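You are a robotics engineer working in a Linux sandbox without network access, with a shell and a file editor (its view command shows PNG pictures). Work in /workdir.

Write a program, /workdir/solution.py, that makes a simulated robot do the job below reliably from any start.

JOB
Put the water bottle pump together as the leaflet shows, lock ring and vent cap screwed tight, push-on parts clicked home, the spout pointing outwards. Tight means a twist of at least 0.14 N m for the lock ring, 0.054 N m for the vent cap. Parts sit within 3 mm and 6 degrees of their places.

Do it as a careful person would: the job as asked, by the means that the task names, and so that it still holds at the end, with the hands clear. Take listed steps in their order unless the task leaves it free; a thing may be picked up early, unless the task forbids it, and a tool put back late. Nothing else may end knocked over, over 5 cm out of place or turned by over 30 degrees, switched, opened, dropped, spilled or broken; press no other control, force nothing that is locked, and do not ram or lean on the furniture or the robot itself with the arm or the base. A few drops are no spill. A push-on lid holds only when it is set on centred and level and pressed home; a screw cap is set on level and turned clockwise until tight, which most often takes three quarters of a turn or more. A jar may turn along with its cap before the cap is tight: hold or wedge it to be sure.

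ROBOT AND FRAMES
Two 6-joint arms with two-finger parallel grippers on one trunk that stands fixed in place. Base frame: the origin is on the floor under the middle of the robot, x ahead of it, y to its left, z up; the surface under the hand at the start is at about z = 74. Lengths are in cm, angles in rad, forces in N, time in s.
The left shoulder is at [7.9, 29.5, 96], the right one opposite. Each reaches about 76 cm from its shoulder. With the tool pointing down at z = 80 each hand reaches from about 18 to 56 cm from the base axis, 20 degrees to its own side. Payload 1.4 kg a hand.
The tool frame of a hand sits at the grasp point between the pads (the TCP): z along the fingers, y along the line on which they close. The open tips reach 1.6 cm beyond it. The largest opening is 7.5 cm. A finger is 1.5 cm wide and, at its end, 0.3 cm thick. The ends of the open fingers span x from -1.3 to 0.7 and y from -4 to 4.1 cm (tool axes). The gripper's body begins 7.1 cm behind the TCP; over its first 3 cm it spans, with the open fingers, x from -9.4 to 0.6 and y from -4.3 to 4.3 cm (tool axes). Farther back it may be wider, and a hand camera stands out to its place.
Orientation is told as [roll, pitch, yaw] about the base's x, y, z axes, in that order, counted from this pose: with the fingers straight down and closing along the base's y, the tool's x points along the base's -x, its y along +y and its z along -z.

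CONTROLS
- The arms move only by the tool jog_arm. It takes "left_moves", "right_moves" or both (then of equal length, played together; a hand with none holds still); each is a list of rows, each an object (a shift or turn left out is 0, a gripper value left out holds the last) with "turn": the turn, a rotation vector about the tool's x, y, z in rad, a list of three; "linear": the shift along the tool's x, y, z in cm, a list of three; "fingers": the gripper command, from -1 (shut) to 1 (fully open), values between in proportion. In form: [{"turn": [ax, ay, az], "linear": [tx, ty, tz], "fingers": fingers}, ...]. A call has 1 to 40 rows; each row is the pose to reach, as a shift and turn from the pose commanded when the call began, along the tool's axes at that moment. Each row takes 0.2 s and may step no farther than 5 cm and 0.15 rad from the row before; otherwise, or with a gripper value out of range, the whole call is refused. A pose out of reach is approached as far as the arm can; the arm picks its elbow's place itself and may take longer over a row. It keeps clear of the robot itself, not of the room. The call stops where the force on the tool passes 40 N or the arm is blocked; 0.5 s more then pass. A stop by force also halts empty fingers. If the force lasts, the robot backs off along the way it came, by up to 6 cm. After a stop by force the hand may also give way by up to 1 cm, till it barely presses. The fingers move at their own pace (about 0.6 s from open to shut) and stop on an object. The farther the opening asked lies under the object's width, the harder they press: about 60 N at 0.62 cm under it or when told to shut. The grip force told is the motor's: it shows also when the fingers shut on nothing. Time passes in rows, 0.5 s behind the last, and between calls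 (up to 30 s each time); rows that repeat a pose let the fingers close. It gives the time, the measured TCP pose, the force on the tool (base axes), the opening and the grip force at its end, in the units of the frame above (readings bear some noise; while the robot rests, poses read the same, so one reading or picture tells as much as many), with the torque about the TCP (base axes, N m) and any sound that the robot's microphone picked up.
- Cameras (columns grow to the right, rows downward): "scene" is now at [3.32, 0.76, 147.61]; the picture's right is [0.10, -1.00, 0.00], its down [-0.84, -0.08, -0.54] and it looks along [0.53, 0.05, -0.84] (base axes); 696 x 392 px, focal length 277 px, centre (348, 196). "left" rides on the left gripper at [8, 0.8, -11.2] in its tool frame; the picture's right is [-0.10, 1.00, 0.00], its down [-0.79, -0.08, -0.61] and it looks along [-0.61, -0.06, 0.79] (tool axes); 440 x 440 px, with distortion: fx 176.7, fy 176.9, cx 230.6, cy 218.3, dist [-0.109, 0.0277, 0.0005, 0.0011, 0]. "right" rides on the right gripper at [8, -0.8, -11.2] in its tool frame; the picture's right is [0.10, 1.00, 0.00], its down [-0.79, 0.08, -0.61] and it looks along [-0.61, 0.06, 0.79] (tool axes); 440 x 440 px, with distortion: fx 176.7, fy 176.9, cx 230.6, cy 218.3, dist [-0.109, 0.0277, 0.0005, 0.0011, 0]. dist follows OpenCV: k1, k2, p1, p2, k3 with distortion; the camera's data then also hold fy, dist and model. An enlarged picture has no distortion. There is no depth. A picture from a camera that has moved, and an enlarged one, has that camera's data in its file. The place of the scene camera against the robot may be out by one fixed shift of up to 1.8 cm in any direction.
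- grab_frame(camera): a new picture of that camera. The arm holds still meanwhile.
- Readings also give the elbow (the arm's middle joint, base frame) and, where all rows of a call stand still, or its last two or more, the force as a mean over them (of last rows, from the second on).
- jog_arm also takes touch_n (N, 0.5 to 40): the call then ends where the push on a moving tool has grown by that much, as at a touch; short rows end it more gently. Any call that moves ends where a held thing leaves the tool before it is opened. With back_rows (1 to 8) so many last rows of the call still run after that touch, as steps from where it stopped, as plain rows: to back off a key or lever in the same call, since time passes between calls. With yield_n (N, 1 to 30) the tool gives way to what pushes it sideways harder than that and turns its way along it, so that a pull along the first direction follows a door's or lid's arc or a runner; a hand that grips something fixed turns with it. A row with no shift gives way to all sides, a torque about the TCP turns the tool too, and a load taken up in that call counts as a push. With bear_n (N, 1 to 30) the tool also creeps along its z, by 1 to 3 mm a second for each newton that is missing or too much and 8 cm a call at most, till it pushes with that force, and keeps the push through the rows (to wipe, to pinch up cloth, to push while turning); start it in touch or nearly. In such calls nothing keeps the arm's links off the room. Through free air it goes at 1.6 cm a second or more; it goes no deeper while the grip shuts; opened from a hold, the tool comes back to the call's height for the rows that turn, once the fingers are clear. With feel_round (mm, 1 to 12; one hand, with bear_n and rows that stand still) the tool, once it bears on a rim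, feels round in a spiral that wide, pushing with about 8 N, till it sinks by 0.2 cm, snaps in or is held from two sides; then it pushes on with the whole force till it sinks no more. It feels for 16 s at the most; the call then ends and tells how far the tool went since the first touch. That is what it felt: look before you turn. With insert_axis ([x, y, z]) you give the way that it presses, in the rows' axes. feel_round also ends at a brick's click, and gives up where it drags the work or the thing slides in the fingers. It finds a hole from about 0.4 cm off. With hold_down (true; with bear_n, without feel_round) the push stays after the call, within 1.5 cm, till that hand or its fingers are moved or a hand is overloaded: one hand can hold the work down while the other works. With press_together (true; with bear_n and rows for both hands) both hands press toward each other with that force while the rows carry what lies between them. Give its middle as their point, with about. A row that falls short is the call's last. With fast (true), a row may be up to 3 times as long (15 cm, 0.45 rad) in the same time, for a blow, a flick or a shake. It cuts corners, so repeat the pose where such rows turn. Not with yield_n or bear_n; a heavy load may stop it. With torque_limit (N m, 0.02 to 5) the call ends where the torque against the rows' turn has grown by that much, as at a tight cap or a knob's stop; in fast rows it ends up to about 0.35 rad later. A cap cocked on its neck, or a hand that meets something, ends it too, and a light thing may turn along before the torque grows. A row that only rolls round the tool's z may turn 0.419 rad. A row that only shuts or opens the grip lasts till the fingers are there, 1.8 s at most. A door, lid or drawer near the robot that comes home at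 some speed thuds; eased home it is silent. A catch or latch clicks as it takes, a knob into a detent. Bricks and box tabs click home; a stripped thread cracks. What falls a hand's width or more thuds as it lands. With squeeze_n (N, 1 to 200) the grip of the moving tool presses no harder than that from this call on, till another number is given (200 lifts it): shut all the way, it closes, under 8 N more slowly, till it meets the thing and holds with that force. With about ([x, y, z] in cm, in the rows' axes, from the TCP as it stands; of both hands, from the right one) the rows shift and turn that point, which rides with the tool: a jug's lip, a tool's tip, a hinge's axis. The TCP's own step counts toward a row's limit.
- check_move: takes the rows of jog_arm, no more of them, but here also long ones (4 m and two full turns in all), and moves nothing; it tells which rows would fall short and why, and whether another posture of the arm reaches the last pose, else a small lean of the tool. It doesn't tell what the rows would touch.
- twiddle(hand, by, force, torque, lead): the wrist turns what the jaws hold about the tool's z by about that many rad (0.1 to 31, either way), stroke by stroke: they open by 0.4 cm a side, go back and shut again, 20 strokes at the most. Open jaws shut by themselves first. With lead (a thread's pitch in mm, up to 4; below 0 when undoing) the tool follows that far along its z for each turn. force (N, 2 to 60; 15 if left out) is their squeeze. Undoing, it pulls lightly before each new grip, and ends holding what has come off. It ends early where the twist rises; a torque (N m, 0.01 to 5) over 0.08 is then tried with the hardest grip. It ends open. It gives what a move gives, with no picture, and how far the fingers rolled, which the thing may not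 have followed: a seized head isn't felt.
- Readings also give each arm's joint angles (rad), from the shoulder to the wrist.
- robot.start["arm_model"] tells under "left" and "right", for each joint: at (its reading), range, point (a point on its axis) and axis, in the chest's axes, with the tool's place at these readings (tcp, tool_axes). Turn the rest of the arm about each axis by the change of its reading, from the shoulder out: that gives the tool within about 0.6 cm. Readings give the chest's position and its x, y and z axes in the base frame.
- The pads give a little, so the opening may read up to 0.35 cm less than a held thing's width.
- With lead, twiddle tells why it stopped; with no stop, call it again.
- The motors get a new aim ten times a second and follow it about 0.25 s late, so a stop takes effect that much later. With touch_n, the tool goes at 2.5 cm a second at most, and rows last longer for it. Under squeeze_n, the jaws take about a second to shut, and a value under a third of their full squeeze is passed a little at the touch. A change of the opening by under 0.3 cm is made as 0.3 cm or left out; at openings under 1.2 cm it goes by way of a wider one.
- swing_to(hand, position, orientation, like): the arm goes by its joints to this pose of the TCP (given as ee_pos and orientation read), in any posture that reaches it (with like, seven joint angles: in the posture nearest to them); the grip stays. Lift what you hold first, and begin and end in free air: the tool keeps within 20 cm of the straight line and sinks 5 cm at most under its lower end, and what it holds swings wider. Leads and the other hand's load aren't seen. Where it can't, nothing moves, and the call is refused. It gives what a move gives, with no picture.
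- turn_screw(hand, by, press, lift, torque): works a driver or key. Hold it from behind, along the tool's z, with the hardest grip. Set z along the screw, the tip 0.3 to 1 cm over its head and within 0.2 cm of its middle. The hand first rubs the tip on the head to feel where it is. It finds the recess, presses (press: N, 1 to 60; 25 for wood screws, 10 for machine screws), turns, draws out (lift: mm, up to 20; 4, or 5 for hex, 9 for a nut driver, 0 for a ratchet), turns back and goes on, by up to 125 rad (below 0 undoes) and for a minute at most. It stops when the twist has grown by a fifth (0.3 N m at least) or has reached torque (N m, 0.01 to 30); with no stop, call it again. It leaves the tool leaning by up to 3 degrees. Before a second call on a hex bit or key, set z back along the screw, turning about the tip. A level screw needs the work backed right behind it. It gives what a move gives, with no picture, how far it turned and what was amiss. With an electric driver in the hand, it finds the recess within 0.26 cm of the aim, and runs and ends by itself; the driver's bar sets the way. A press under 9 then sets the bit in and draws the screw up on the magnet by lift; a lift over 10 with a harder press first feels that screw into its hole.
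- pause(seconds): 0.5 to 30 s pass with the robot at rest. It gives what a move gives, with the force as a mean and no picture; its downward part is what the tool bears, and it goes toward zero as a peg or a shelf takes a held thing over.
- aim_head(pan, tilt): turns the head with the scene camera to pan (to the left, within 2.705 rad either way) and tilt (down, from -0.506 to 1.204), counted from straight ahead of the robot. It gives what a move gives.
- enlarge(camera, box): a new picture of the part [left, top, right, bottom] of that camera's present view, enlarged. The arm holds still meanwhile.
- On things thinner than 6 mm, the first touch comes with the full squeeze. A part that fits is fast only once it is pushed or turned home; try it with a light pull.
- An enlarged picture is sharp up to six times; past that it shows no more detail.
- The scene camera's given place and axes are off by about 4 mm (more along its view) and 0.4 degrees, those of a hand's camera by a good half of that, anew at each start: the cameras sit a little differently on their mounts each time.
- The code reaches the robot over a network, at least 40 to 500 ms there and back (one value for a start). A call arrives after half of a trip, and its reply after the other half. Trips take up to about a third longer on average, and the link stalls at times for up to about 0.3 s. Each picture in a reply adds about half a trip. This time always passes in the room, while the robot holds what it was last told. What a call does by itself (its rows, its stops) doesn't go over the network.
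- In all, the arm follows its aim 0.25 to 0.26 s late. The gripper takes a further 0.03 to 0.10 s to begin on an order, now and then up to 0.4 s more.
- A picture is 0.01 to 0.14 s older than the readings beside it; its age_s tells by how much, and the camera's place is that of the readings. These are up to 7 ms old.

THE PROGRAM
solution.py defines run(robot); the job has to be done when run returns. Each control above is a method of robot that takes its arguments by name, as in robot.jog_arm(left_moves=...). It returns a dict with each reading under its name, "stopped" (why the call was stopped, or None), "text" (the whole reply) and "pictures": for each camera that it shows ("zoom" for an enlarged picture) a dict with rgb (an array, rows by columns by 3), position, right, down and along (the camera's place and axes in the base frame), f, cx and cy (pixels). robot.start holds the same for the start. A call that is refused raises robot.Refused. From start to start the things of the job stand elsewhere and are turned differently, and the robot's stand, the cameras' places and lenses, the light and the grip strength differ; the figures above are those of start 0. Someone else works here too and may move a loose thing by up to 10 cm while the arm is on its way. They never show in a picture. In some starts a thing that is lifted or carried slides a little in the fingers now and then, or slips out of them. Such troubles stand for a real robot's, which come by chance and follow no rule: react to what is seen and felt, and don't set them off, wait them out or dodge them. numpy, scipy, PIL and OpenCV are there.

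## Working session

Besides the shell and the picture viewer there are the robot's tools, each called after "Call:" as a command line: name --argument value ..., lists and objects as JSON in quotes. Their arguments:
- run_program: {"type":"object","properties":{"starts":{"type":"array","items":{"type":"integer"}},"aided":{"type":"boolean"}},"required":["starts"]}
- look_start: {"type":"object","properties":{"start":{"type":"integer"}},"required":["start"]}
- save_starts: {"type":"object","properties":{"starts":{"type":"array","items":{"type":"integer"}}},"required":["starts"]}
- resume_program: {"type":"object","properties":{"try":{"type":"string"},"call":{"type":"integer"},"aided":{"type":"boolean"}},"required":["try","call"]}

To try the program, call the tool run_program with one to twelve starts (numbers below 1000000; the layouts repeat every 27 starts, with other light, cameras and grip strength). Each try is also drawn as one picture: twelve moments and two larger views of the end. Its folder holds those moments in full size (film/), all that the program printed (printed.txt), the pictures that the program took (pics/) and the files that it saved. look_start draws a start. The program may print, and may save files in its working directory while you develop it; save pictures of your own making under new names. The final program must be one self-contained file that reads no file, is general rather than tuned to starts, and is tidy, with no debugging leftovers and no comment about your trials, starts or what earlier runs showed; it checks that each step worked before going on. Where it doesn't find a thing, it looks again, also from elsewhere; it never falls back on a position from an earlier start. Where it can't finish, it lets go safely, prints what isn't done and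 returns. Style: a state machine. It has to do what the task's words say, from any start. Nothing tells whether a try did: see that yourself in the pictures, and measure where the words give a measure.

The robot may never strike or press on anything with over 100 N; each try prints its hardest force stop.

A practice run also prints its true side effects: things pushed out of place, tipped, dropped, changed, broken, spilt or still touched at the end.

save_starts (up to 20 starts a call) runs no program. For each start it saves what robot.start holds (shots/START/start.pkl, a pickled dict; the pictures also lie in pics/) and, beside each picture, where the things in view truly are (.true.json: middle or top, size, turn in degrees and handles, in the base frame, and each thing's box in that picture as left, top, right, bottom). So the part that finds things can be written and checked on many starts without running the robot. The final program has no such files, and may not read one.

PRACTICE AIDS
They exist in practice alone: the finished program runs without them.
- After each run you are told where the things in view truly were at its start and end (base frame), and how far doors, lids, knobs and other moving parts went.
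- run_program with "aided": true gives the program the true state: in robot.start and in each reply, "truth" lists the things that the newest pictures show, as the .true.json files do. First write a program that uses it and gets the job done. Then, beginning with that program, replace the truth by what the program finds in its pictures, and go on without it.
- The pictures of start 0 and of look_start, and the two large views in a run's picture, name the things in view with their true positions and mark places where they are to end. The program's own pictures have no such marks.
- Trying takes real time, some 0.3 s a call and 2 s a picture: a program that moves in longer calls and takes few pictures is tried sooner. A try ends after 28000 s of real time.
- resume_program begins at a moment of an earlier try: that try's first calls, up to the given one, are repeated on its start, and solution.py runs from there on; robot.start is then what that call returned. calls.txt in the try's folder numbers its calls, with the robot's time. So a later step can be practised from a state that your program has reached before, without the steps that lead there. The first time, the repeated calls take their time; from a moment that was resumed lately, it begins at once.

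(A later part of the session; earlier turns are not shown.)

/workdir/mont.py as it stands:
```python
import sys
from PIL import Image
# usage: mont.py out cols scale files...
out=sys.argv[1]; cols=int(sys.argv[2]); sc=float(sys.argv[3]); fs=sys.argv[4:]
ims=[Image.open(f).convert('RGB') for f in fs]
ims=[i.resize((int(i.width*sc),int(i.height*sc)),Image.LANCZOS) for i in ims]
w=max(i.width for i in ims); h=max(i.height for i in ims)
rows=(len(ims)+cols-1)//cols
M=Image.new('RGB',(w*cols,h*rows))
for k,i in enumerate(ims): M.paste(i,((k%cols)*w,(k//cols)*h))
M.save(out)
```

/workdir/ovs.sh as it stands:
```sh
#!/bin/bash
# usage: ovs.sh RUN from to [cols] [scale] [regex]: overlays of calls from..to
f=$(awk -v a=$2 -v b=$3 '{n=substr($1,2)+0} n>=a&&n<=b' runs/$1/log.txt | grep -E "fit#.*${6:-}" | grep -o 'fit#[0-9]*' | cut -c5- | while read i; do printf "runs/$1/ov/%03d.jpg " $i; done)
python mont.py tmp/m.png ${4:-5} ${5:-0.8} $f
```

```bash
cd /workdir && cat src/h_sight.py
```

```text
# ---------------------------------------------------------------- seeing

class Head:
    """The scene camera."""

    side = "scene"

    def __init__(self, link, belief):
        link.call("aim_head", pan=0.0, tilt=1.03)
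        picture = link.call("grab_frame", camera="scene")["pictures"]["scene"]
        self.lens = {key: value for key, value in picture.items() if key != "rgb"}
        self.errors, self.wood = np.zeros(6), np.zeros(3)
        belief.start(self, variance([1.0] * 3, [0.007] * 3))

    def believed(self, told=None):
        return nudged(camera_frame(self.lens) if told is None else told, self.errors)

    def terms(self, point):
        return [(self, lever(self.believed()[:3, 3], point))]

    def correct(self, step):
        self.errors += step


def tints(rgb):
    """log(red / green), log(blue / green) and log brightness of each pixel."""
    logs = np.log(cv2.GaussianBlur(rgb.astype(np.float32), (0, 0), 0.6) + 8)
    return np.dstack([logs[..., 0] - logs[..., 1], logs[..., 2] - logs[..., 1], logs.max(2)])


def likeness(tint, kind):
    """How far tints go towards a kind's colour and beside it, as shares of that colour."""
    a, b = kind.colour / (kind.colour @ kind.colour)
    return tint[..., :2] @ (a, b), abs(tint[..., :2] @ (b, -a))


def patches(mask):
    """The pixels (column, row) of each connected patch."""
    labels, _ = ndimage.label(mask)
    for i, box in enumerate(ndimage.find_objects(labels)):
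        yield np.argwhere(labels[box] == i + 1)[:, ::-1] + (box[1].start, box[0].start)


class Table:
    """The table top in a picture of the scene camera: its colour, its near edge and what stands tall on it."""

    CELL = 0.5
    TALL = 28.0
    NEAREST = 21.0      # the robot's plate hides what is nearer

    def __init__(self, view, screens):
        x, y = np.meshgrid(np.arange(8, 100, self.CELL), np.arange(-80, 80, self.CELL), indexing="ij")
        self.cells = np.dstack([x, y, np.full_like(x, TABLE)])
        pixels = view.project(self.cells)
        coarse = hidden(screens, self.cells[::2, ::2].reshape(-1, 3), view.eye).reshape(x[::2, ::2].shape)
        covered = ndimage.binary_dilation(coarse, iterations=2).repeat(2, 0).repeat(2, 1)
        seen = view.inside(pixels) & ~covered & ((x > self.NEAREST) | (abs(y) > 48))
        top = view.sample(tints(view.rgb), pixels)
        self.middle = self.cells[seen & (abs(x - 46) < 12) & (abs(y) < 36)]
        top -= self.wood(view)
        self.inward, self.edge = self.near_edge(top[..., 2], seen & (abs(y) < 48))
        foreign = (np.hypot(top[..., 0], top[..., 1]) > 0.11) & seen & (self.inside(self.cells) > 6)
        foreign = ndimage.uniform_filter(foreign.astype(float), 5) > 0.5
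        foreign = ndimage.binary_fill_holes(foreign)
        core = ndimage.distance_transform_edt(np.pad(foreign, 12, mode="edge"))[12:-12, 12:-12] * self.CELL > 5.5
        near_core = ndimage.distance_transform_edt(~core) * self.CELL < 8
        self.tall = ndimage.binary_propagation(core, mask=foreign & near_core)
        self.small = foreign & ~self.tall & (top[..., 2] > -0.5)
        self.wall_distance = ndimage.distance_transform_edt(~self.tall) * self.CELL
        self.strangers = np.zeros((0, 4))

    def wood(self, view):
        """The tint that the table top has in a picture."""
        pixels = view.project(self.middle[None, ::3])
        top = view.sample(tints(view.rgb), pixels)[view.inside(pixels)]
        return np.median(top[top[:, 2] >= np.percentile(top[:, 2], 30)], axis=0)

    def near_edge(self, light, seen):
        """The innermost of the sharp straight steps from dark to light, as a direction and a distance."""
        slope = np.dstack(np.gradient(light))[seen]
        found = [(0.62, self.NEAREST, 0.0)]
        for angle in np.radians(np.arange(-56, 57)):
            d = ((self.cells[seen] @ heading(angle) + 100) / self.CELL).astype(int)
            count = np.bincount(d)
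            step = np.bincount(d, np.clip(slope @ heading(angle)[:2] / 0.12, -1, 1)) / np.maximum(count, 90)
            distance = (np.arange(len(step)) + 0.5) * self.CELL - 100
            step[distance > 40] = 0
            found += [(step[i], distance[i], angle) for i in np.flatnonzero(step == ndimage.maximum_filter1d(step, 7))]
        best, _, angle = max(found)
        return heading(angle), max(d for step, d, a in found if abs(a - angle) < 0.02 and step >= 0.9 * best)

    def inside(self, points):
        return np.asarray(points) @ self.inward - self.edge

    def from_walls(self, points):
        index = ((np.asarray(points)[..., :2] - self.cells[0, 0, :2]) / self.CELL).round().astype(int)
        index = np.clip(index, 0, np.array(self.tall.shape) - 1)
        return self.wall_distance[index[..., 0], index[..., 1]]

    def account_for(self, view, parts):
        """Makes columns (x, y, radius, top) of the small things that are none of the parts."""
        outlines = [apply(part.pose, part.skin()) for part in parts]
        self.edge = min([self.edge] + [(p @ self.inward).min() - 1.5 for p in outlines])
        shadows = np.vstack([view.eye + (p - view.eye) * (TABLE - view.eye[2]) / (p[:, 2:] - view.eye[2])
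                             for p in outlines])
        labels, count = ndimage.label(ndimage.binary_closing(self.small, iterations=2))
        for i in range(count):
            cells = self.cells[labels == i + 1]
            centre = cells.mean(0)
            if len(cells) > 12 and np.linalg.norm(shadows - centre, axis=1).min() > 3.5:
                radius = min(np.linalg.norm(cells - centre, axis=1).max(), 8) + 0.5
                self.strangers = np.vstack([self.strangers, (*centre[:2], radius, TABLE + min(1.3 * radius, 8))])

    def recognise(self, part):
        """Takes back the column of a small thing that has turned out to be this part."""
        apart = np.linalg.norm(self.strangers[:, :2] - part.middle[:2], axis=1)
        self.strangers = self.strangers[apart > np.maximum(self.strangers[:, 2], 3.5)]

    def spots(self, view, kind, raised):
        """Places on the table that have the colour of this kind of part, the likeliest first."""
        t = tints(view.rgb) - self.wood(view)
        along, across = likeness(t, kind)
        white = norm(kind.colour) < 0.25
        match = (along > 0.55) & (along < 1.7) & (across < 0.42 * along) & (t[..., 2] > (-0.45 if white else -1.1))
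        joined = list(patches(ndimage.binary_closing(match, iterations=2) | match))
        large = np.zeros_like(match)        # a part may have run together with something big of its colour
        for pixels in joined:
            large[pixels[:, 1], pixels[:, 0]] = len(pixels) > (2.5 * kind.radius * view.f / (view.eye[2] - TABLE)) ** 2
        found = []
        for pixels in (*joined, *patches(ndimage.binary_opening(match & large))):
            place = view.on_plane(pixels.mean(0), TABLE + raised + min(kind.middle[2], kind.width / 2))
            beyond = self.inside(place) < -10 or self.from_walls(place) == 0 or place[0] > 85 or abs(place[1]) > 65
            if beyond or not 4 <= len(pixels) <= 4000 or norm((place - view.eye)[:2]) > 1.6 * (view.eye[2] - TABLE):
                continue
            size = 4 * np.sqrt(np.linalg.eigvalsh(np.cov(pixels.T)) + 0.3) * norm(place - view.eye) / view.f
            colour = np.median(t[pixels[:, 1], pixels[:, 0], :2], axis=0)
            off_size = norm(np.log(size / (kind.across, 1.7 * kind.radius)))
            found.append((off_size + norm(colour - kind.colour) / norm(kind.colour), place))
        return [place for miss, place in sorted(found, key=lambda f: f[0]) if miss < 2]


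class Sight:
    """Takes pictures, fits parts to them and hands the results to the belief."""

    def __init__(self, link, belief, parts):
        self.link, self.belief, self.parts = link, belief, parts
        self.head = Head(link, belief)
        self.table, self.sure_of_ends = None, 0.0

    def zoom(self, camera, point=None, radius=0.0):
        """An enlarged picture round a point; without one, the camera's whole view."""
        lens = camera.lens
        size = np.array([696, 392] if camera is self.head else [440, 440])
        centre, half = size / 2, size / 2
        if point is not None:
            c = apply(inv(camera.believed()), point)
            x = c[:2] / max(c[2], 1.0)
            k1, k2 = lens.get("dist", (0, 0))[:2]
            r2 = min(x @ x, 2.0)
            half = half * np.clip(radius / norm(c) * lens["f"] / half[1], 1 / 6, 1)
            centre = np.clip(x * (1 + k1 * r2 + k2 * r2 * r2) * lens["f"] + (lens["cx"], lens["cy"]), half, size - half)
        box = np.r_[centre - half, centre + half].round().astype(int).tolist()
        view = View(self.link.call("enlarge", camera=camera.side, box=box)["pictures"]["zoom"])
        view.camera, view.frame = camera, camera.believed(view.told)
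        return view

    def screens(self, camera, part=None):
        """What may hide the part from that camera."""
        screens = [(PLATE, np.eye(4))] + [screen for arm in self.link.arms for screen in arm.screens(arm is camera)]
        for other in self.parts if part else ():
            if other is not part and other.known and other not in part.fitted:
                if norm(other.middle - part.middle) < other.kind.radius + part.kind.radius + 5:
                    screens.append((other.kind.shape, other.pose))
        return screens

    def calibrate_lens(self, arm):
        """Finds how the camera sits on the hand, from the open fingertips. Tells if it saw them."""
        view = self.zoom(arm, apply(arm.pose, -0.3 * EZ), 5.0)
        view.frame = inv(arm.reading) @ view.told
        tips = [(FINGERTIPS, np.eye(4))]
        starts = [T for d in (-0.6, 0, 0.6) for T in slide(view, tips, pose(d * unit(view.eye)), 0.8, count=1)]
        fit = max((refine(view, tips, T, spread(0.3, 0.0005)) for T in starts), key=lambda f: f.score)
        if fit.score > 0.55:
            arm.mount_error = fit.T
        return fit.score > 0.55

    def hinges(self, part):
        """The lines (point, direction), in the hand's frame, about which a held part may swing or roll."""
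        if part.kind is not SPOUT:
            return [(EZ, EY)]
        by_tube = part.parent.held_width < 1.4
        return [(EZ, EY), (apply(part.local, TUBE), part.local[:3, 0 if by_tube else 2])]

    def swung(self, part):
        """Poses that a held part may have swung or rolled to."""
        poses = [part.local]
        for point, axis in self.hinges(part)[::-1]:
            poses = [pose(point, rot(angle * axis)) @ pose(-point) @ T
                     for T in poses for angle in (0, 0.13, -0.13, 0.28, -0.28, 0.45, -0.45)]
        return [part.parent.pose @ T for T in poses[1:]]

    def freedom(self, part):
        """How far the part may have got, unseen, from where it was: a covariance in its parent's frame."""
        if part.parent is None:
            return variance(1.0, 1.0, 0, 0, 0, 0 if part.kind.round and part.upright else 0.15)
        if isinstance(part.parent, Arm):
            swings = [np.r_[cross(axis, part.local[:3, 3] - point), axis] for point, axis in self.hinges(part)]
            return variance(0.3, 0.05, 0.3, 0.03, 0.05, 0.05) + sum(0.04 * np.outer(s, s) for s in swings)
        return variance(0.15, 0.15, 0.5, 0.08, 0.08, 0.1)

    def fit(self, view, part, reach=0.0):
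        """The best fit of the part within reach of where it is believed to be."""
        view.frame = view.camera.believed(view.told)
        T, shapes, screens = part.pose, part.shapes(), self.screens(view.camera, part)
        H = self.belief.rows(part, view.camera, T[:3, 3])
        known = H @ self.belief.cov @ H.T
        turn = twice(np.eye(3) if part.parent is None else part.parent.pose[:3, :3])
        prior = np.linalg.inv(2 * known + turn @ self.freedom(part) @ turn.T + variance([0.03] * 3, [0.006] * 3))
        best = refine(view, shapes, T, prior, screens)
        reach, spin = max(reach, 3 * np.sqrt(np.trace(known[:3, :3]))), min(3 * np.sqrt(known[5, 5]), np.pi)
        if best.score < 0.72:
            starts = slide(view, shapes, T, reach + 0.5, screens)
            if part.parent is None:
                starts += [set_down(part.kind, start, view.eye) for start in starts]
            elif isinstance(part.parent, Arm) and best.score < (0.66 if part.kind is SPOUT else 0.6):
                starts += self.swung(part)
            for start in starts:
                other = refine(view, shapes, start, prior, screens, expected=T)
                best = other if other.score > best.score + 0.04 and other.count > 0.6 * best.count else best
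        if spin > 0.4 and not part.kind.round:
            starts = [nudged(best.T, a * np.eye(6)[5]) for a in np.arange(-spin, spin, 0.2)]
            rough = sorted((refine(view, shapes, S, prior, screens, (4, 2), T) for S in starts), key=lambda f: -f.score)
            best = max(best, *(refine(view, shapes, f.T, prior, screens, (2, 1.3, 0.9), T) for f in rough[:4]),
                       key=lambda f: f.score)
        best.pull = (best.info + prior) @ gap(best.T, T)
        return best

    def tinted(self, view, part, T):
        """Whether the picture has the part's colour along its outline at pose T."""
        line = Outline(view, [(part.kind.shape, T)], self.screens(view.camera, part))
        deep = 0.3 * view.f / norm(T[:3, 3] - view.eye)
        beside = line.pixels[:, None] + np.array([-deep, -4, 4, deep])[:, None] * line.across[:, None]
        along, across = likeness(view.sample(tints(view.rgb), beside) - view.camera.wood, part.kind)
        return ((along > 0.4) & (across < 0.6 * along)).any(1).mean() > 0.3

    def measure(self, view, part, reach=0.0, least=0.5):
        """Fits the part and takes the result in. Tells if the part was seen."""
        fit = self.fit(view, part, reach)
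        if fit.score < least or fit.count < 25:
            return False
        if isinstance(part.parent, Part) and not self.tinted(view, part, fit.T):
            return False
        if part.kind is SEAL and isinstance(part.parent, Arm):      # squashed by the grip, its outline would mislead
            return True
        sight = part.middle - view.eye
        pixel = norm(sight) / view.f
        bias = variance([0.6 * pixel] * 3, [0.006 + 0.7 * pixel / part.kind.radius] * 3)
        bias[:3, :3] += np.outer(sight, sight) * (0.002 + 0.4 * pixel / (part.kind.width / 2)) ** 2
        A = lever(part.middle, part.pose[:3, 3])
        damp = np.linalg.inv(np.eye(6) + fit.info @ A @ bias @ A.T)
        info, pull = damp @ fit.info, damp @ fit.pull
        H = self.belief.rows(part, view.camera, part.pose[:3, 3])
        surprise = pull @ np.linalg.solve(info + info @ H @ self.belief.cov @ H.T @ info + 1e-6 * np.eye(6), pull)
        if surprise > 25:
            part.loosen(self.freedom(part))
        self.belief.update(H, info, pull)
        return True

    def look(self, camera, part, reach=0.0, least=0.5):
        """One picture of one part."""
        points = apply(part.pose, part.skin())
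        middle = (points.min(0) + points.max(0)) / 2
        view = self.zoom(camera, middle, np.linalg.norm(points - middle, axis=1).max() + 0.5 + reach)
        return self.measure(view, part, reach, least)

    def survey(self):
        view = self.zoom(self.head)
        self.table = Table(view, self.screens(self.head))
        self.head.wood = self.table.wood(view)
        return view

    def identify(self, view, part, place, screens):
        """The best fit of a part at rest near a place."""
        view.frame = view.camera.believed(view.told)
        kind, best = part.kind, Fit(None, 0.0, 0, None)
        shapes = [(kind.shape, np.eye(4))] + [(p.kind.shape, p.local) for p in self.parts if p.parent is part]
        H = self.belief.rows(Fixed, view.camera, place)
        doubt = H @ self.belief.cov @ H.T
        rests = [np.eye(4), *kind.lying]
        for rest in rests[::-1] if kind in (PIPE, SPOUT) else rests:
            level = abs(rest[2, 2]) > 0.97
            prior = np.linalg.inv(doubt + variance(2, 2, 0.03, [0.003 if level else 0.02] * 2, 0.3))
            tries = []
            for yaw in [0] if kind.round and level else np.arange(0, 2, 1 / 8 if kind is BODY else 1 / 16) * np.pi:
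                T = pose(R=rot(yaw * EZ)) @ rest
                T[:3, 3] += np.r_[place[:2] - apply(T, kind.middle)[:2], TABLE]
                for start in slide(view, shapes, T, 2.0 + len(part.fitted) / 4, count=2 if kind.round and level else 1):
                    tries.append(refine(view, shapes, start, prior, blurs=(7, 3.5)))
            for rough in sorted(tries, key=lambda f: -f.score)[:4]:
                fit = refine(view, shapes, rough.T, prior, screens, blurs=(3, 1.5, 1, 0.9))
                in_view = view.inside(view.project(apply(fit.T, part.skin()))).mean() > 0.9
                best = fit if fit.score > best.score and fit.count > 30 and in_view else best
            if best.score > 0.68 and kind is not SPOUT:
                break
        return best

    def tell_ends(self, view, body):
        """The body looks much alike from both ends. Weighs how well its arms fit either way round."""
        borne = [part for part in self.parts if part.parent is body]
        if all(part.kind not in (CAP, PIPE, SPOUT) for part in borne):
            view.frame, flip = view.camera.believed(view.told), pose(R=rot(np.pi * EZ))
            screens = self.screens(view.camera, body) + [(BODY.shape[:1], body.pose)]
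            screens += [(part.kind.shape, part.pose) for part in borne]
            prior = np.linalg.inv(variance([0.05] * 3, 0.005, 0.005, 0.05))
            same, other = (refine(view, [(BODY.shape[1:], np.eye(4))], T, prior, screens, (2.5, 1.3, 0.9)).score
                           for T in (body.pose, body.pose @ flip))
            self.sure_of_ends = min(self.sure_of_ends + same - other, 0.6)
            if self.sure_of_ends < 0:
                body.local, self.sure_of_ends = body.local @ flip, -self.sure_of_ends

    def close_up(self, camera, place, radius, views):
        """An enlarged picture that shows this place: one of the views, or a new one."""
        for view in views:
            if view.inside(view.project(place), radius / norm(place - view.eye) * view.f):
                return view
        views.append(self.zoom(camera, place, max(9.0, radius + 1)))
        return views[-1]

    def search(self, part, whole, views):
        """Looks for a part by its colours and its outline. Tells if it was found."""
        taken = [p for p in self.parts if p.local is not None and p.parent is None and p is not part]
        marks = [p for p in self.parts if p.parent is part and p.kind in (BALL, RING)]
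        sought = [(part.kind, 0.0)] + [(p.kind, p.local[2, 3]) for p in marks]
        spots = [place for kind, raised in sought[::-1] for place in self.table.spots(whole, kind, raised)
                 if all(norm((p.middle - place)[:2]) > p.kind.across / 2 + 0.3 for p in taken)
                 and not hidden([(BODY.shape[:1], p.pose) for p in taken if p.kind is BODY], place[None], whole.eye)[0]]
        best, best_view = Fit(None, 0.52, 0, None), None
        for place in spots[:5]:
            view = self.close_up(whole.camera, place, part.kind.radius + 1.5 + len(part.fitted) / 2, views)
            fit = self.identify(view, part, place, self.screens(whole.camera))
            if fit.score > max(best.score, 0.65 * (abs(place[1]) > 42)):        # out there, other things lie about
                best, best_view = fit, view
            if best.score > 0.68:
                break
        if best_view is not None:
            part.rest(set_down(part.kind, best.T, best_view.eye), within=2.0)
            self.measure(best_view, part)
            self.table.recognise(part)
            if part.kind is BODY:
                self.sure_of_ends = 0.03
                self.tell_ends(best_view, part)
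        return best_view is not None

    def find(self):
        """Checks with the scene camera where the loose parts are, and searches for those that aren't there."""
        whole, views = self.survey(), []
        loose = sorted((p for p in self.parts if p.parent is None), key=lambda p: not (p.kind is BODY and p.known))
        for part in loose:
            if part.local is not None:
                points = apply(part.pose, part.skin())
                if hidden(self.screens(self.head, part), points, whole.eye).mean() < 0.4:
                    view = self.close_up(self.head, points.mean(0), np.ptp(points, axis=0).max() / 2 + 0.5, views)
                    if not self.measure(view, part, least=0.53 if part.kind is BODY else 0.6):
                        part.local = None
                    elif part.kind is BODY:
                        self.tell_ends(view, part)
        for part in loose:
            if part.local is None:
                self.search(part, whole, views)
        self.table.account_for(whole, [p for p in loose if p.local is not None])


class Fixed:
    """Anything that is known without error."""

    @staticmethod
    def terms(point):
        return []


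def set_down(kind, T, eye=None):
    """The resting pose on the table that is nearest to T, as seen from eye or from straight above."""
    eye = T[:3, 3] + EZ if eye is None else eye
    rest = max([np.eye(4), *kind.lying], key=lambda r: r[2, :3] @ T[2, :3])
    R = T[:3, :3] @ rest[:3, :3].T
    down = pose(R=rot(EZ * np.arctan2(R[1, 0] - R[0, 1], R[0, 0] + R[1, 1]))) @ rest
    d = T[:3, 3] - eye
    down[:3, 3] = eye + d * (TABLE + rest[2, 3] - eye[2]) / d[2]
    return down
```

```bash
cd /workdir && sed -n 155,222p runs/054_start85/log.txt | cut -c1-170; ./ovs.sh 054_start85 164 229 6 0.5 "ball|body"
```

```text
[161 229] STATE fit valve ball real 158
[162 233]  land right 
[163 233]   fit#91 r pump body 0.82 714 [0.09 0.05 0.03] [ 0. -0.  0.]
[164 233]   fit#92 r valve ball 0.87 43 [0.7  0.05 0.24] [ 0.2 -2.  -0. ]
[170 246]   hover r 5 calls; miss [-0.04 -0.05  0.02] [ 0.1 -0.5 -0. ] up 33 lag [ 0 25 10  6  9  5]
[171 246]   fit#93 r pump body 0.25 617 [ 0.48  0.11 -0.24] [0.3 0.1 5.6]
[172 246]   fit#94 r pump body 0.29 444 [ 0.45  0.01 -0.21] [-0.  -0.   5.2]
[172 246] TROUBLE Lost('the pump body is not where it was') look < land < set_on < fit
[172 246] STATE recover valve ball real 175
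[176 252]   fit#95 s pump body 0.29 652 [1.13 0.89 0.05] [-0.3 -0.5 -1.5]
[177 252]   fit#96 s dish 0.72 127 [-0.25 -0.51  0.09] [ 0.1 -0.2 -0.1]
[177 252]   fit#97 s valve cage 0.80 121 [-0.01 -0.    0.01] [ 0. -0. -0.]
[178 252]   fit#98 s lock ring 0.91 171 [-0.05 -0.02  0.06] [ 0.1 -0.1  0. ]
[178 252]   fit#99 s vent cap 0.92 48 [ 0.    0.   -0.02] [-0. -0. -0.]
[178 252]   fit#100 s press top 0.88 208 [-0.04 -0.01  0.08] [ 0.1 -0.2  0.1]
[179 252]   fit#101 s spout 0.69 161 [ 0.06 -0.01 -0.12] [0.3 0.2 0.1]
[179 252]   fit#102 s bellows 0.82 303 [-0.11 -0.07  0.15] [0.  0.1 0.4]
[180 252]   fit#103 s riser pipe 0.67 129 [ 0.01 -0.   -0.02] [ 0.  -0.1 -0.2]
[181 252]   fit#104 s pump body 0.80 645 [-0.04  0.02  0.05] [-0.1  0.4 -0. ]
[181 252]  search pump body   -> True
[181 252]  put_away right
[181 252]  put_down right 
[183 261]   fit#105 r valve ball 0.90 43 [-0.09  0.01  0.03] [-0.6 -1.7  1. ]
[186 268]   hover r 2 calls; miss [ 0.16  0.05 -0.04] [0.5 0.2 0.1] up 35 lag [  2  31  -5  -2 -10  -6]
[189 271]   descend [-0.12  0.07  0.25 -0.19 -0.4  -0.09] F [ -4.  -4.   4. -13.  11.  -3.]
[193 281] STATE survey valve ball real 199
[195 281]   fit#106 s pump body 0.80 649 [-0.06  0.02  0.06] [-0.   0.5 -0. ]
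[196 281]   fit#107 s dish 0.63 151 [-0.65 -0.57  0.11] [ 0.2 -0.3  0.1]
[196 281]   fit#108 s valve cage 0.80 121 [0. 0. 0.] [ 0. -0. -0.]
[197 281]   fit#109 s lock ring 0.91 171 [-0.04 -0.02  0.05] [ 0.1 -0.1  0. ]
[197 281]   fit#110 s vent cap 0.91 49 [ 0.01  0.   -0.02] [-0. -0. -0.]
[197 281]   fit#111 s press top 0.88 208 [-0.03 -0.01  0.07] [ 0.1 -0.2  0.1]
[198 281]   fit#112 s spout 0.69 161 [ 0.05 -0.01 -0.11] [0.2 0.2 0.1]
[198 281]   fit#113 s bellows 0.82 300 [-0.09 -0.06  0.13] [0.  0.1 0.3]
[199 281]   fit#114 s riser pipe 0.67 129 [ 0.01 -0.   -0.02] [-0.   0.  -0.1]
[199 281] STATE fetch valve ball real 203
[199 281]  station valve ball -> right
[199 281]  move valve ball 
[199 281]  take valve ball left 0.00
[201 287]   fit#115 l dish 0.51 300 [-0.11  0.09  0.22] [-0.5 -1.4 -4. ]
[205 295]   hover l 3 calls; miss [-0.07  0.11  0.05] [-0.   0.4 -0.1] up 25 lag [ 4 24  5 -5 11 -5]
[206 295]   fit#116 l dish 0.55 404 [0.   0.18 0.33] [-0.2  0.4  1.2]
[208 300]   hover l 2 calls; miss [ 0.04  0.06 -0.01] [ 0.1  0.4 -0.7] up 22 lag [  4  21   4 -11  11  -6]
[210 303]   descend [-0.2  -0.07 -0.24  0.1   0.02  0.6 ] F [-5.  1.  2.  0.  5.  6.]
[212 307]  put_down left 
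[214 311]   fit#117 l valve ball 0.84 44 [ 0.37  0.03 -0.25] [-0.   0.8  0. ]
[216 315]   hover l 1 calls; miss [ 0.13  0.12 -0.01] [-0.1  0.1  0. ] up 23 lag [ 2 24  9 -6 11  4]
[219 318]   descend [-0.1  -0.17  0.29 -0.11 -0.28 -0.14] F [-3.  4.  6. -1.  3. -3.]
[222 322] STATE survey valve ball real 221
[225 326]   fit#118 s pump body 0.80 645 [-0.04  0.    0.03] [-0.1  0.5 -0.1]
[226 326]   fit#119 s dish 0.72 127 [ 0.17 -0.19  0.09] [ 0.1 -0.2  0.6]
[227 326]   fit#120 s valve ball 0.54 24 [-0.06  0.12 -0.01] [ 0. -0.  0.]
[227 326]   fit#121 s valve cage 0.81 121 [ 0.01  0.   -0.  ] [ 0. -0. -0.]
[228 326]   fit#122 s lock ring 0.91 170 [-0.03 -0.01  0.04] [ 0. -0.  0.]
[228 326]   fit#123 s vent cap 0.91 49 [ 0.01 -0.   -0.02] [-0. -0. -0.]
[228 326]   fit#124 s press top 0.88 209 [-0.03 -0.    0.05] [ 0.1 -0.2  0.1]
[228 326]   fit#125 s spout 0.70 159 [ 0.06 -0.02 -0.11] [0.2 0.2 0.1]
[229 326]   fit#126 s bellows 0.08 300 [-0.24  0.02 -0.  ] [0.  0.1 0. ]
[229 326]   fit#127 s riser pipe 0.67 129 [ 0.01 -0.   -0.03] [-0.   0.   0.1]
[229 326]  search valve ball   -> False
[230 326]   fit#128 s bellows 0.82 327 [-0.06 -0.04  0.12] [0.  0.1 0.2]
[230 326]  search bellows   -> True
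[230 326]  seek valve ball
[232 332]   fit#129 l dish 0.75 265 [-0.15  0.22 -0.16] [-0.1  0.4  0.2]
[233 332]   fit#130 l valve ball 0.28 39 [1.36 0.03 0.27] [-0.1  4.1  0. ]
[236 337]   fit#131 r pump body 0.70 944 [ 0.03 -0.01  0.07] [ 0.   0.2 -0.1]
[237 337]   fit#132 r valve ball 0.53 46 [-0.39  0.01  0.43] [-0.  -1.2 -0. ]
[241 343]  search valve ball   -> False
```

```bash
cd /workdir && cat src/d_fit.py
```

```text
# ---------------------------------------------------------------- fitting shapes to pictures

def camera_frame(picture):
    axes = np.array([picture["right"], picture["down"], picture["along"]], float).T
    return pose(picture["position"], Rotation.from_matrix(axes).as_matrix())


class View:
    """An undistorted picture with its camera."""

    def __init__(self, picture):
        self.frame = self.told = camera_frame(picture)
        self.f, self.centre = float(picture["f"]), np.array([picture["cx"], picture["cy"]], float) - 0.5
        self.rgb = np.ascontiguousarray(picture["rgb"])
        self.size = np.array(self.rgb.shape[1::-1])
        r, g, b = cv2.split(cv2.GaussianBlur(self.rgb.astype(np.float32), (0, 0), 0.8))
        self.planes = cv2.merge([(r + g + b) / 3, 1.2 * (r - g), 1.2 * (b - g)])

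    @property
    def eye(self):
        return self.frame[:3, 3]

    def project(self, points):
        c = apply(inv(self.frame), points)
        return self.centre + self.f * c[..., :2] / np.maximum(c[..., 2:], 1e-3)

    def ray(self, pixel):
        return self.frame[:3, :3] @ unit(np.r_[(np.asarray(pixel) - self.centre) / self.f, 1])

    def on_plane(self, pixel, z):
        d = self.ray(pixel)
        return self.eye + d * (z - self.eye[2]) / min(d[2], -1e-3)

    def inside(self, pixels, margin=2):
        return ((pixels > margin) & (pixels < self.size - 1 - margin)).all(-1)

    def sample(self, image, pixels):
        return cv2.remap(image, pixels.astype(np.float32), None, cv2.INTER_LINEAR, borderMode=cv2.BORDER_REPLICATE)


class Outline:
    """The visible edges of some things in a view, and how they move with the first thing's pose."""

    def __init__(self, view, things, screens=(), spacing=5.0):
        origin = things[0][1][:3, 3]
        step = spacing * norm(view.eye - origin) / view.f
        rows = []
        for shape, T in things:
            e = np.vstack([piece.edges(apply(inv(T), view.eye), step) for piece in shape])
            R = T[:3, :3]
            rows.append(np.c_[apply(T, e[:, :3]), e[:, 3:6] @ R.T, e[:, 6:9] @ R.T, e[:, 9]])
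        e = np.vstack(rows)
        e = e[view.inside(view.project(e[:, :3]))]
        e = e[~hidden([*things, *screens], e[:, :3] + 0.025 * e[:, 6:9], view.eye)]
        self.points, self.weight = e[:, :3], e[:, 9]
        self.pixels = view.project(self.points)
        t = view.project(self.points + 0.01 * e[:, 3:6]) - self.pixels
        self.along = t / np.maximum(np.linalg.norm(t, axis=1, keepdims=True), 1e-9)
        self.across = np.c_[self.along[:, 1], -self.along[:, 0]]
        depth = apply(inv(view.frame), self.points)[:, 2:]
        g = np.c_[view.f * self.across, -((self.pixels - view.centre) * self.across).sum(1)] / depth
        g = g @ view.frame[:3, :3].T
        self.jacobian = np.c_[g, np.cross(self.points - origin, g)]

    def find_edges(self, view, reach, keep=5):
        """For each point, the offsets across the outline of the clearest edges, and their clearness."""
        s = np.arange(-reach - 2, reach + 3)
        line = self.pixels[:, None] + s[None, :, None] * self.across[:, None]
        profile = sum(view.sample(view.planes, line + k * self.along[:, None]) for k in (-1.5, 0, 1.5)) / 3
        g = np.linalg.norm(profile[:, 2:] - profile[:, :-2], axis=2) / 2
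        left, mid, right = g[:, :-2], g[:, 1:-1], g[:, 2:]
        contrast = mid / (0.02 * profile[:, 2:-2, 0] + 1.2)
        clear = np.where((mid > left) & (mid >= right), contrast ** 2 / (1 + contrast ** 2), 0)
        clear *= np.sqrt(mid / (ndimage.maximum_filter1d(g, 9, axis=1)[:, 1:-1] + 1e-6))
        offset = s[2:-2] + 0.5 * (right - left) / np.maximum(2 * mid - left - right, 1e-6)
        best = np.argsort(-clear, axis=1)[:, :keep]
        return np.take_along_axis(np.clip(offset, -reach, reach), best, 1), np.take_along_axis(clear, best, 1)


class Fit:
    """A fitted pose, the share of the outline that lies on edges, and the pose's information matrix."""

    def __init__(self, T, score, count, info):
        self.T, self.score, self.count, self.info = T, score, count, info


def spread(shift, tilt, turn=None, axis=EZ):
    """The information matrix of a pose known to within a shift, a tilt of the axis and a turn about it."""
    info = np.zeros((6, 6))
    info[:3, :3] = np.diag(np.ones(3) / np.square(shift))
    along = np.outer(axis, axis)
    info[3:, 3:] = (np.eye(3) - along) / tilt ** 2 + along / (tilt if turn is None else turn) ** 2
    return info


def refine(view, things, T, prior, screens=(), blurs=(5, 2.5, 1.3, 0.9), expected=None):
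    """Fits things, given as (shape, pose in the first one's frame), to the picture's edges from pose T."""
    expected = T if expected is None else expected
    fit = Fit(T, 0.0, 0, np.zeros((6, 6)))
    for blur in blurs:
        line = Outline(view, [(shape, T @ at) for shape, at in things], screens)
        if len(line.points) < 10:
            return Fit(T, 0.0, 0, np.zeros((6, 6)))
        offset, clear = line.find_edges(view, int(2.5 * blur) + 2)
        J, d, off = line.jacobian, np.zeros(6), gap(T, expected)
        for sigma in blur * np.array([1.2, 1, 1, 0.8, 0.8, 0.7, 0.7]):
            miss = offset - (J @ d)[:, None]
            p = clear * np.exp(-0.5 * (miss / sigma) ** 2)
            total = p.sum(1) + 1e-9
            w = line.weight * total / (total + 0.25) / (4 * sigma ** 2)
            info = J.T @ (w[:, None] * J)
            d += np.linalg.solve(info + prior, J.T @ (w * (p * miss).sum(1) / total) - prior @ (off + d))
        T = nudged(T, d)
        near = (clear * np.exp(-0.5 * ((offset - (J @ d)[:, None]) / 1.2) ** 2)).max(1)
        fit = Fit(T, float(near @ line.weight / line.weight.sum()), len(near), info)
    return fit


def slide(view, things, T, reach, screens=(), count=3):
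    """The poses within reach of T, across the line of sight, at which the outline meets most edges."""
    line = Outline(view, [(shape, T @ at) for shape, at in things], screens)
    if len(line.points) < 10:
        return []
    if not hasattr(view, "directed"):
        small = cv2.GaussianBlur(view.planes, (0, 0), 1.0)
        gx, gy = (cv2.Sobel(small, cv2.CV_32F, *o, ksize=1) / 2 for o in ((1, 0), (0, 1)))
        level = (0.02 * small[..., 0] + 1.2) ** 2
        xx, xy, yy = ((a * b).sum(2) / level for a, b in ((gx, gx), (gx, gy), (gy, gy)))
        view.directed = [cv2.GaussianBlur(m / (1 + xx + yy), (0, 0), 1.5)[::2, ::2] for m in (xx - yy, 2 * xy)]
    depth = apply(inv(view.frame), T[:3, 3])[2]
    n = int(np.clip(reach * view.f / depth / 2, 2, 100))
    a, b = (np.pad(m, n) for m in view.directed)
    total = np.zeros((2 * n + 1, 2 * n + 1), np.float32)
    for (u, v), (nx, ny), w in zip((line.pixels / 2).round().astype(int), line.across, line.weight):
        window = np.s_[v:v + 2 * n + 1, u:u + 2 * n + 1]
        total += w * (nx * nx - ny * ny) * a[window] + w * 2 * nx * ny * b[window]
    peaks = np.argwhere(total == ndimage.maximum_filter(total, 7))
    peaks = peaks[np.argsort(-total[tuple(peaks.T)])][:count]
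    return [nudged(T, np.r_[view.frame[:3, :2] @ (2.0 * (p[::-1] - n)) * depth / view.f, 0, 0, 0]) for p in peaks]
```

View /workdir/tmp/m.png

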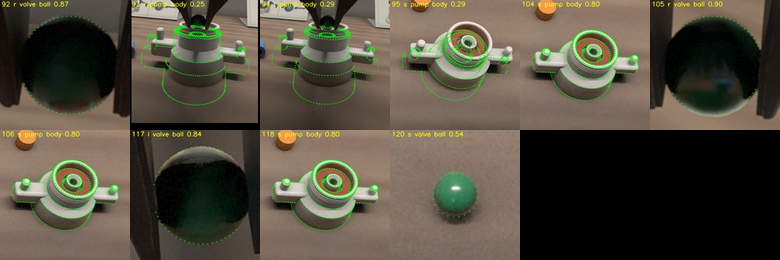

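```bash
cd /workdir && grep -n "class Ball" -A22 src/b_shapes.py; grep -n "STATE\|TROUBLE\|take\|put_down\|pump body\|stroke\|screw" runs/054_start86/log.txt | grep -v "fit#.* s \(seal\|dish\|valve cage\|lock\|vent\|press\|spout\|bellows\|riser\)" | cut -c1-170 | sed -n '/lock ring real/,$p' | head -90
```

```text
105:class Ball:
106-    def __init__(self, centre, radius):
107-        self.centre, self.radius = np.array(centre, float), radius
108-
109-    def edges(self, eye, step):
110-        d = eye - self.centre
111-        R, k = swing(EZ, unit(d)), self.radius / norm(d)
112-        a = np.linspace(0, 2 * np.pi, max(24, int(2 * np.pi * self.radius / step)), endpoint=False)
113-        co, si, one = np.cos(a), np.sin(a), np.ones_like(a)
114-        n = np.c_[co * np.sqrt(1 - k * k), si * np.sqrt(1 - k * k), k * one] @ R.T
115-        return np.c_[self.centre + self.radius * n, np.c_[-si, co, 0 * one] @ R.T, n, one]
116-
117-    def hides(self, points, eye):
118-        d, m = eye - points, self.centre - points
119-        t = np.clip((m * d).sum(1) / (d * d).sum(1), 0, 1)
120-        return np.linalg.norm(m - t[:, None] * d, axis=1) < self.radius
121-
122-
123-class Beads:
124-    """Spheres (x, y, z, radius) that only hide what lies behind them."""
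125-
126-    def __init__(self, beads):
127-        self.beads = beads
334:[408 628] STATE survey lock ring real 428
335:[410 628]   fit#186 s pump body 0.76 661 [-0.06  0.11  0.03] [-0.4 -0.3  0.2]
342:[414 628] STATE fetch lock ring real 431
345:[414 628]  take lock ring left 0.60
351:[425 647]  put_down left 
355:[435 663] STATE survey lock ring real 448
356:[438 667]   fit#196 s pump body 0.75 664 [-0.04  0.08  0.02] [-0.4 -0.3  0.1]
363:[441 667] STATE fetch lock ring real 452
365:[441 667]  take lock ring right 0.00
371:[450 684] STATE fit lock ring real 459
374:[452 687]   fit#205 r pump body 0.69 515 [ 0.17 -0.17  0.14] [-0.1 -0.6 -0.5]
377:[463 707]   fit#207 r pump body 0.64 522 [0.07 0.16 0.17] [ 0.8 -0.3  0.1]
379:[465 707]   fit#209 s pump body 0.65 533 [-0.02  0.06 -0.02] [-0.4 -0.2  0.2]
382:[475 727]   fit#211 r pump body 0.65 534 [-0.08  0.17  0.14] [ 0.6 -0.1  0.3]
385:[479 732]   fit#213 r pump body 0.65 552 [ 0.01 -0.03  0.13] [ 0.4 -0.2  0. ]
389:[485 741]   fit#215 r pump body 0.72 396 [-0.05  0.01  0.03] [ 0.2  0.1 -0.5]
393:[492 749] STATE check lock ring real 508
394:[493 749]   fit#217 r pump body 0.75 367 [ 0.01  0.02 -0.02] [-0.2  0.4 -0.2]
396:[496 752]   fit#219 r pump body 0.68 473 [-0.36 -0.07  0.17] [-0.3  1.  -0. ]
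400:[497 752] STATE tighten lock ring real 511
402:[500 760]   fit#221 l pump body 0.75 381 [ 0.17 -0.1   0.1 ] [-0.9  0.2 -0. ]
404:[503 764]   fit#222 l pump body 0.63 256 [-0.21  0.04  0.11] [-0.2  0.2 -0.6]
407:[512 781]   fit#223 r pump body 0.36 377 [ 0.92 -0.65 -0.  ] [ 0.7 -0.2 -1.3]
408:[512 781] TROUBLE Lost('the pump body is not where it was') reach < screw < tighten
409:[512 781] STATE recover lock ring real 529
411:[517 794] STATE survey lock ring real 538
412:[519 794]   fit#224 s pump body 0.77 425 [-0.19  0.06  0.  ] [-0.7  0.2  2.9]
418:[522 794] STATE fetch lock ring real 541
420:[522 794] STATE check lock ring real 541
421:[524 798]   fit#230 r pump body 0.71 499 [0.02 0.1  0.3 ] [ 0.  -0.  -0.1]
425:[525 798] STATE mend lock ring real 544
427:[525 798]  take lock ring right 0.00
433:[535 816] STATE fit lock ring real 554
436:[537 817]   fit#234 r pump body 0.17 567 [-0.09  0.07  0.01] [0.3 0.1 0.3]
437:[538 817]   fit#235 r pump body 0.26 358 [ 0.85  0.34 -0.06] [ 0.2 -0.1  0.4]
438:[538 817] TROUBLE Lost('the pump body is not where it was') look < land < hook < set_on < fit
439:[538 817] STATE recover lock ring real 558
440:[542 822]   fit#236 s pump body 0.04 660 [-0.24 -0.03 -0.  ] [-0.1 -0.  -0.9]
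446:[549 822]  search pump body   -> False
448:[549 822]  put_down right 
450:[560 850] STATE survey lock ring real 597
457:[570 850]   fit#248 s pump body 0.61 653 [-0.03  0.01  0.06] [-0.5  0.3 -0.1]
458:[570 850]  search pump body   -> True
460:[572 860]   fit#249 r pump body 0.59 771 [ 0.02 -0.08  0.25] [-0.5  0.1 -0. ]
462:[574 864] STATE fetch lock ring real 612
464:[574 864] STATE check lock ring real 612
465:[576 866]   fit#251 r pump body 0.65 464 [-0.12  0.06  0.09] [ 0.3  0.4 -0.4]
469:[577 866] STATE tighten lock ring real 615
471:[580 874]   fit#253 l pump body 0.76 389 [ 0.28 -0.04 -0.01] [-0.5  0.4  0.2]
473:[583 879]   fit#254 l pump body 0.67 295 [-0.24 -0.04  0.01] [-0.1  0.4 -0.6]
476:[592 896]   fit#255 r pump body 0.34 385 [ 0.72 -0.92 -0.08] [0.3 0.8 1.8]
477:[592 896] TROUBLE Lost('the pump body is not where it was') reach < screw < tighten
478:[592 896] STATE recover lock ring real 633
480:[598 911] STATE survey lock ring real 645
481:[600 911]   fit#256 s pump body 0.76 424 [-0.21  0.05  0.01] [-0.4  0.2  6. ]
487:[603 911] STATE fetch lock ring real 648
488:[603 911]  move pump body 
489:[603 911]  take pump body right 0.00
490:[605 926]   fit#262 r pump body 0.66 399 [0.27 0.01 0.03] [ 0.3 -0.1 -0.1]
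492:[611 938]   fit#263 r pump body 0.68 368 [ 0.24  0.02 -0.09] [ 0.4  0.  -0.3]
495:[618 954] TROUBLE Lost('the pump body is not where it was') take < pick < move < station < fetch
496:[618 954] STATE recover lock ring real 678
497:[622 961] STATE survey lock ring real 682
498:[624 961]   fit#264 s pump body 0.77 439 [-0.02  0.11  0.03] [-0.3  0.1  1.2]
504:[627 961] STATE fetch lock ring real 686
506:[627 961] STATE check lock ring real 686
507:[629 966]   fit#270 r pump body 0.60 456 [-0.36 -0.31  0.13] [-0.1  0.5  0.8]
511:[630 966] STATE tighten lock ring real 689
513:[633 976]   fit#272 l pump body 0.77 374 [ 0.04 -0.15  0.01] [-0.5  0.3  0.3]
515:[636 980]   fit#273 l pump body 0.71 293 [-0.07  0.08 -0.07] [ 0.2  0.3 -0.4]
518:[645 997]   fit#274 r pump body 0.34 381 [ 0.81 -0.64 -0.07] [-0.6  0.3 -0.7]
519:[645 997] TROUBLE Lost('the pump body is not where it was') reach < screw < tighten
520:[645 997] STATE recover lock ring real 707
522:[650 1011] STATE survey lock ring real 717
523:[652 1011]   fit#275 s pump body 0.76 434 [-0.11  0.09  0.  ] [-0.2  0.1  3.6]
529:[655 1011] STATE fetch lock ring real 720
530:[655 1011]  move pump body 
531:[655 1011]  take pump body right 0.00
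532:[657 1026]   fit#281 r pump body 0.66 394 [0.05 0.04 0.05] [ 0.3 -0.1 -0.4]
534:[661 1033]   fit#282 r pump body 0.75 382 [ 0.16  0.06 -0.14] [ 0.4  0.  -0.2]
537:[664 1039] TROUBLE Lost('the pump body is not where it was') take < pick < move < station < fetch
538:[664 1039] STATE recover lock ring real 741
539:[668 1046] STATE survey lock ring real 745
540:[670 1046]   fit#283 s pump body 0.77 438 [-0.08  0.21  0.05] [-0.   0.1  0.4]
546:[673 1046] STATE fetch lock ring real 750
547:[673 1046]  move pump body 
548:[673 1046]  take pump body right 0.00
549:[675 1061]   fit#289 r pump body 0.67 406 [-0.02  0.14  0.04] [ 0.6  0.  -0. ]
551:[679 1069]   fit#290 r pump body 0.75 378 [ 0.15  0.14 -0.1 ] [ 0.5  0.  -0.2]
554:[683 1077] TROUBLE Lost('the pump body is not where it was') take < pick < move < station < fetch
```

```bash
cd /workdir && ls runs/054_start85/ov | grep -i "120\|132" ; sed -n 385,412p runs/054_start86/log.txt | cut -c1-170; sed -n 486,497p runs/054_start86/log.txt | cut -c1-170; ./ovs.sh 054_start86 490 620 5 0.6 "body"; cp tmp/m.png tmp/m86.png;  ./ovs.sh 054_start85 226 238 3 1.0 "ball"
```

```text
120.jpg
120.pkl
132.jpg
132.pkl
[479 732]   fit#213 r pump body 0.65 552 [ 0.01 -0.03  0.13] [ 0.4 -0.2  0. ]
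[480 732]   fit#214 r lock ring 0.73 533 [-0.02 -0.01  0.04] [ 0. -0. -0.]
[480 732]   hover r 0 calls; miss [ 0.08  0.05 -0.03] [-0.2 -0.5 -0.1] up 32 lag [ 4 15  4 -9  9  4]
[482 736]   descend [-0.08 -0.01 -0.05  0.43  0.37  0.03] F [-3. -2.  2.  4.  2.  4.]
[485 741]   fit#215 r pump body 0.72 396 [-0.05  0.01  0.03] [ 0.2  0.1 -0.5]
[486 741]   fit#216 r lock ring 0.81 390 [0.03 0.01 0.05] [ 0.1  0.  -0. ]
[490 746]  lowered to 1.40: beside 0.03 above 1.38 tilt 0.067 F [-5. -2.  2.]
[490 746]  leave right
[492 749] STATE check lock ring real 508
[493 749]   fit#217 r pump body 0.75 367 [ 0.01  0.02 -0.02] [-0.2  0.4 -0.2]
[494 749]   fit#218 r lock ring 0.82 339 [-0.04 -0.03  0.12] [-0.   0.9  0. ]
[496 752]   fit#219 r pump body 0.68 473 [-0.36 -0.07  0.17] [-0.3  1.  -0. ]
[497 752]   fit#220 r lock ring 0.83 292 [-0.08 -0.03  0.31] [ 0.  -0.2 -0. ]
[497 752]  inspect right lock ring -> True
[497 752]  off seat 0.05 1.07 0.012 clicked False
[497 752] STATE tighten lock ring real 511
[497 752]  hold left lock ring
[500 760]   fit#221 l pump body 0.75 381 [ 0.17 -0.1   0.1 ] [-0.9  0.2 -0. ]
[502 764]   hover l 1 calls; miss [0.04 0.15 0.03] [0.2 0.4 0.1] up 32 lag [ 3 27 -2  0 12  7]
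[503 764]   fit#222 l pump body 0.63 256 [-0.21  0.04  0.11] [-0.2  0.2 -0.6]
[505 769]   hover l 2 calls; miss [0.06 0.11 0.02] [-0.1 -0.   0.1] up 27 lag [ 4 27 -3 -1 11  5]
[507 772]   descend [-0.07 -0.17  0.04  0.14 -0.12 -0.15] F [-4.  5.  2. -2.  0. -8.]
[512 781]   fit#223 r pump body 0.36 377 [ 0.92 -0.65 -0.  ] [ 0.7 -0.2 -1.3]
[512 781] TROUBLE Lost('the pump body is not where it was') reach < screw < tighten
[512 781] STATE recover lock ring real 529
[513 785]  let_go
[517 794] STATE survey lock ring real 538
[519 794]   fit#224 s pump body 0.77 425 [-0.19  0.06  0.  ] [-0.7  0.2  2.9]
[603 911]   fit#261 s riser pipe 0.72 123 [ 0. -0. -0.] [ 0.   0.  -0.1]
[603 911] STATE fetch lock ring real 648
[603 911]  move pump body 
[603 911]  take pump body right 0.00
[605 926]   fit#262 r pump body 0.66 399 [0.27 0.01 0.03] [ 0.3 -0.1 -0.1]
[610 938]   hover r 4 calls; miss [ 0.05 -0.13 -0.02] [-0.7  0.7  0.6] up 28 lag [ 4 21  4 -7 10 -5]
[611 938]   fit#263 r pump body 0.68 368 [ 0.24  0.02 -0.09] [ 0.4  0.  -0.3]
[616 951]   hover r 5 calls; miss [ 0.13 -0.05 -0.07] [-0.6  0.3  0.6] up 29 lag [  3  20   0 -10  11   7]
[617 952]   descend [-0.17  0.09 -0.12  0.62 -0.29 -0.49] F [-3. -2.  2.  6.  1.  8.]
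[618 954] TROUBLE Lost('the pump body is not where it was') take < pick < move < station < fetch
[618 954] STATE recover lock ring real 678
[622 961] STATE survey lock ring real 682
```

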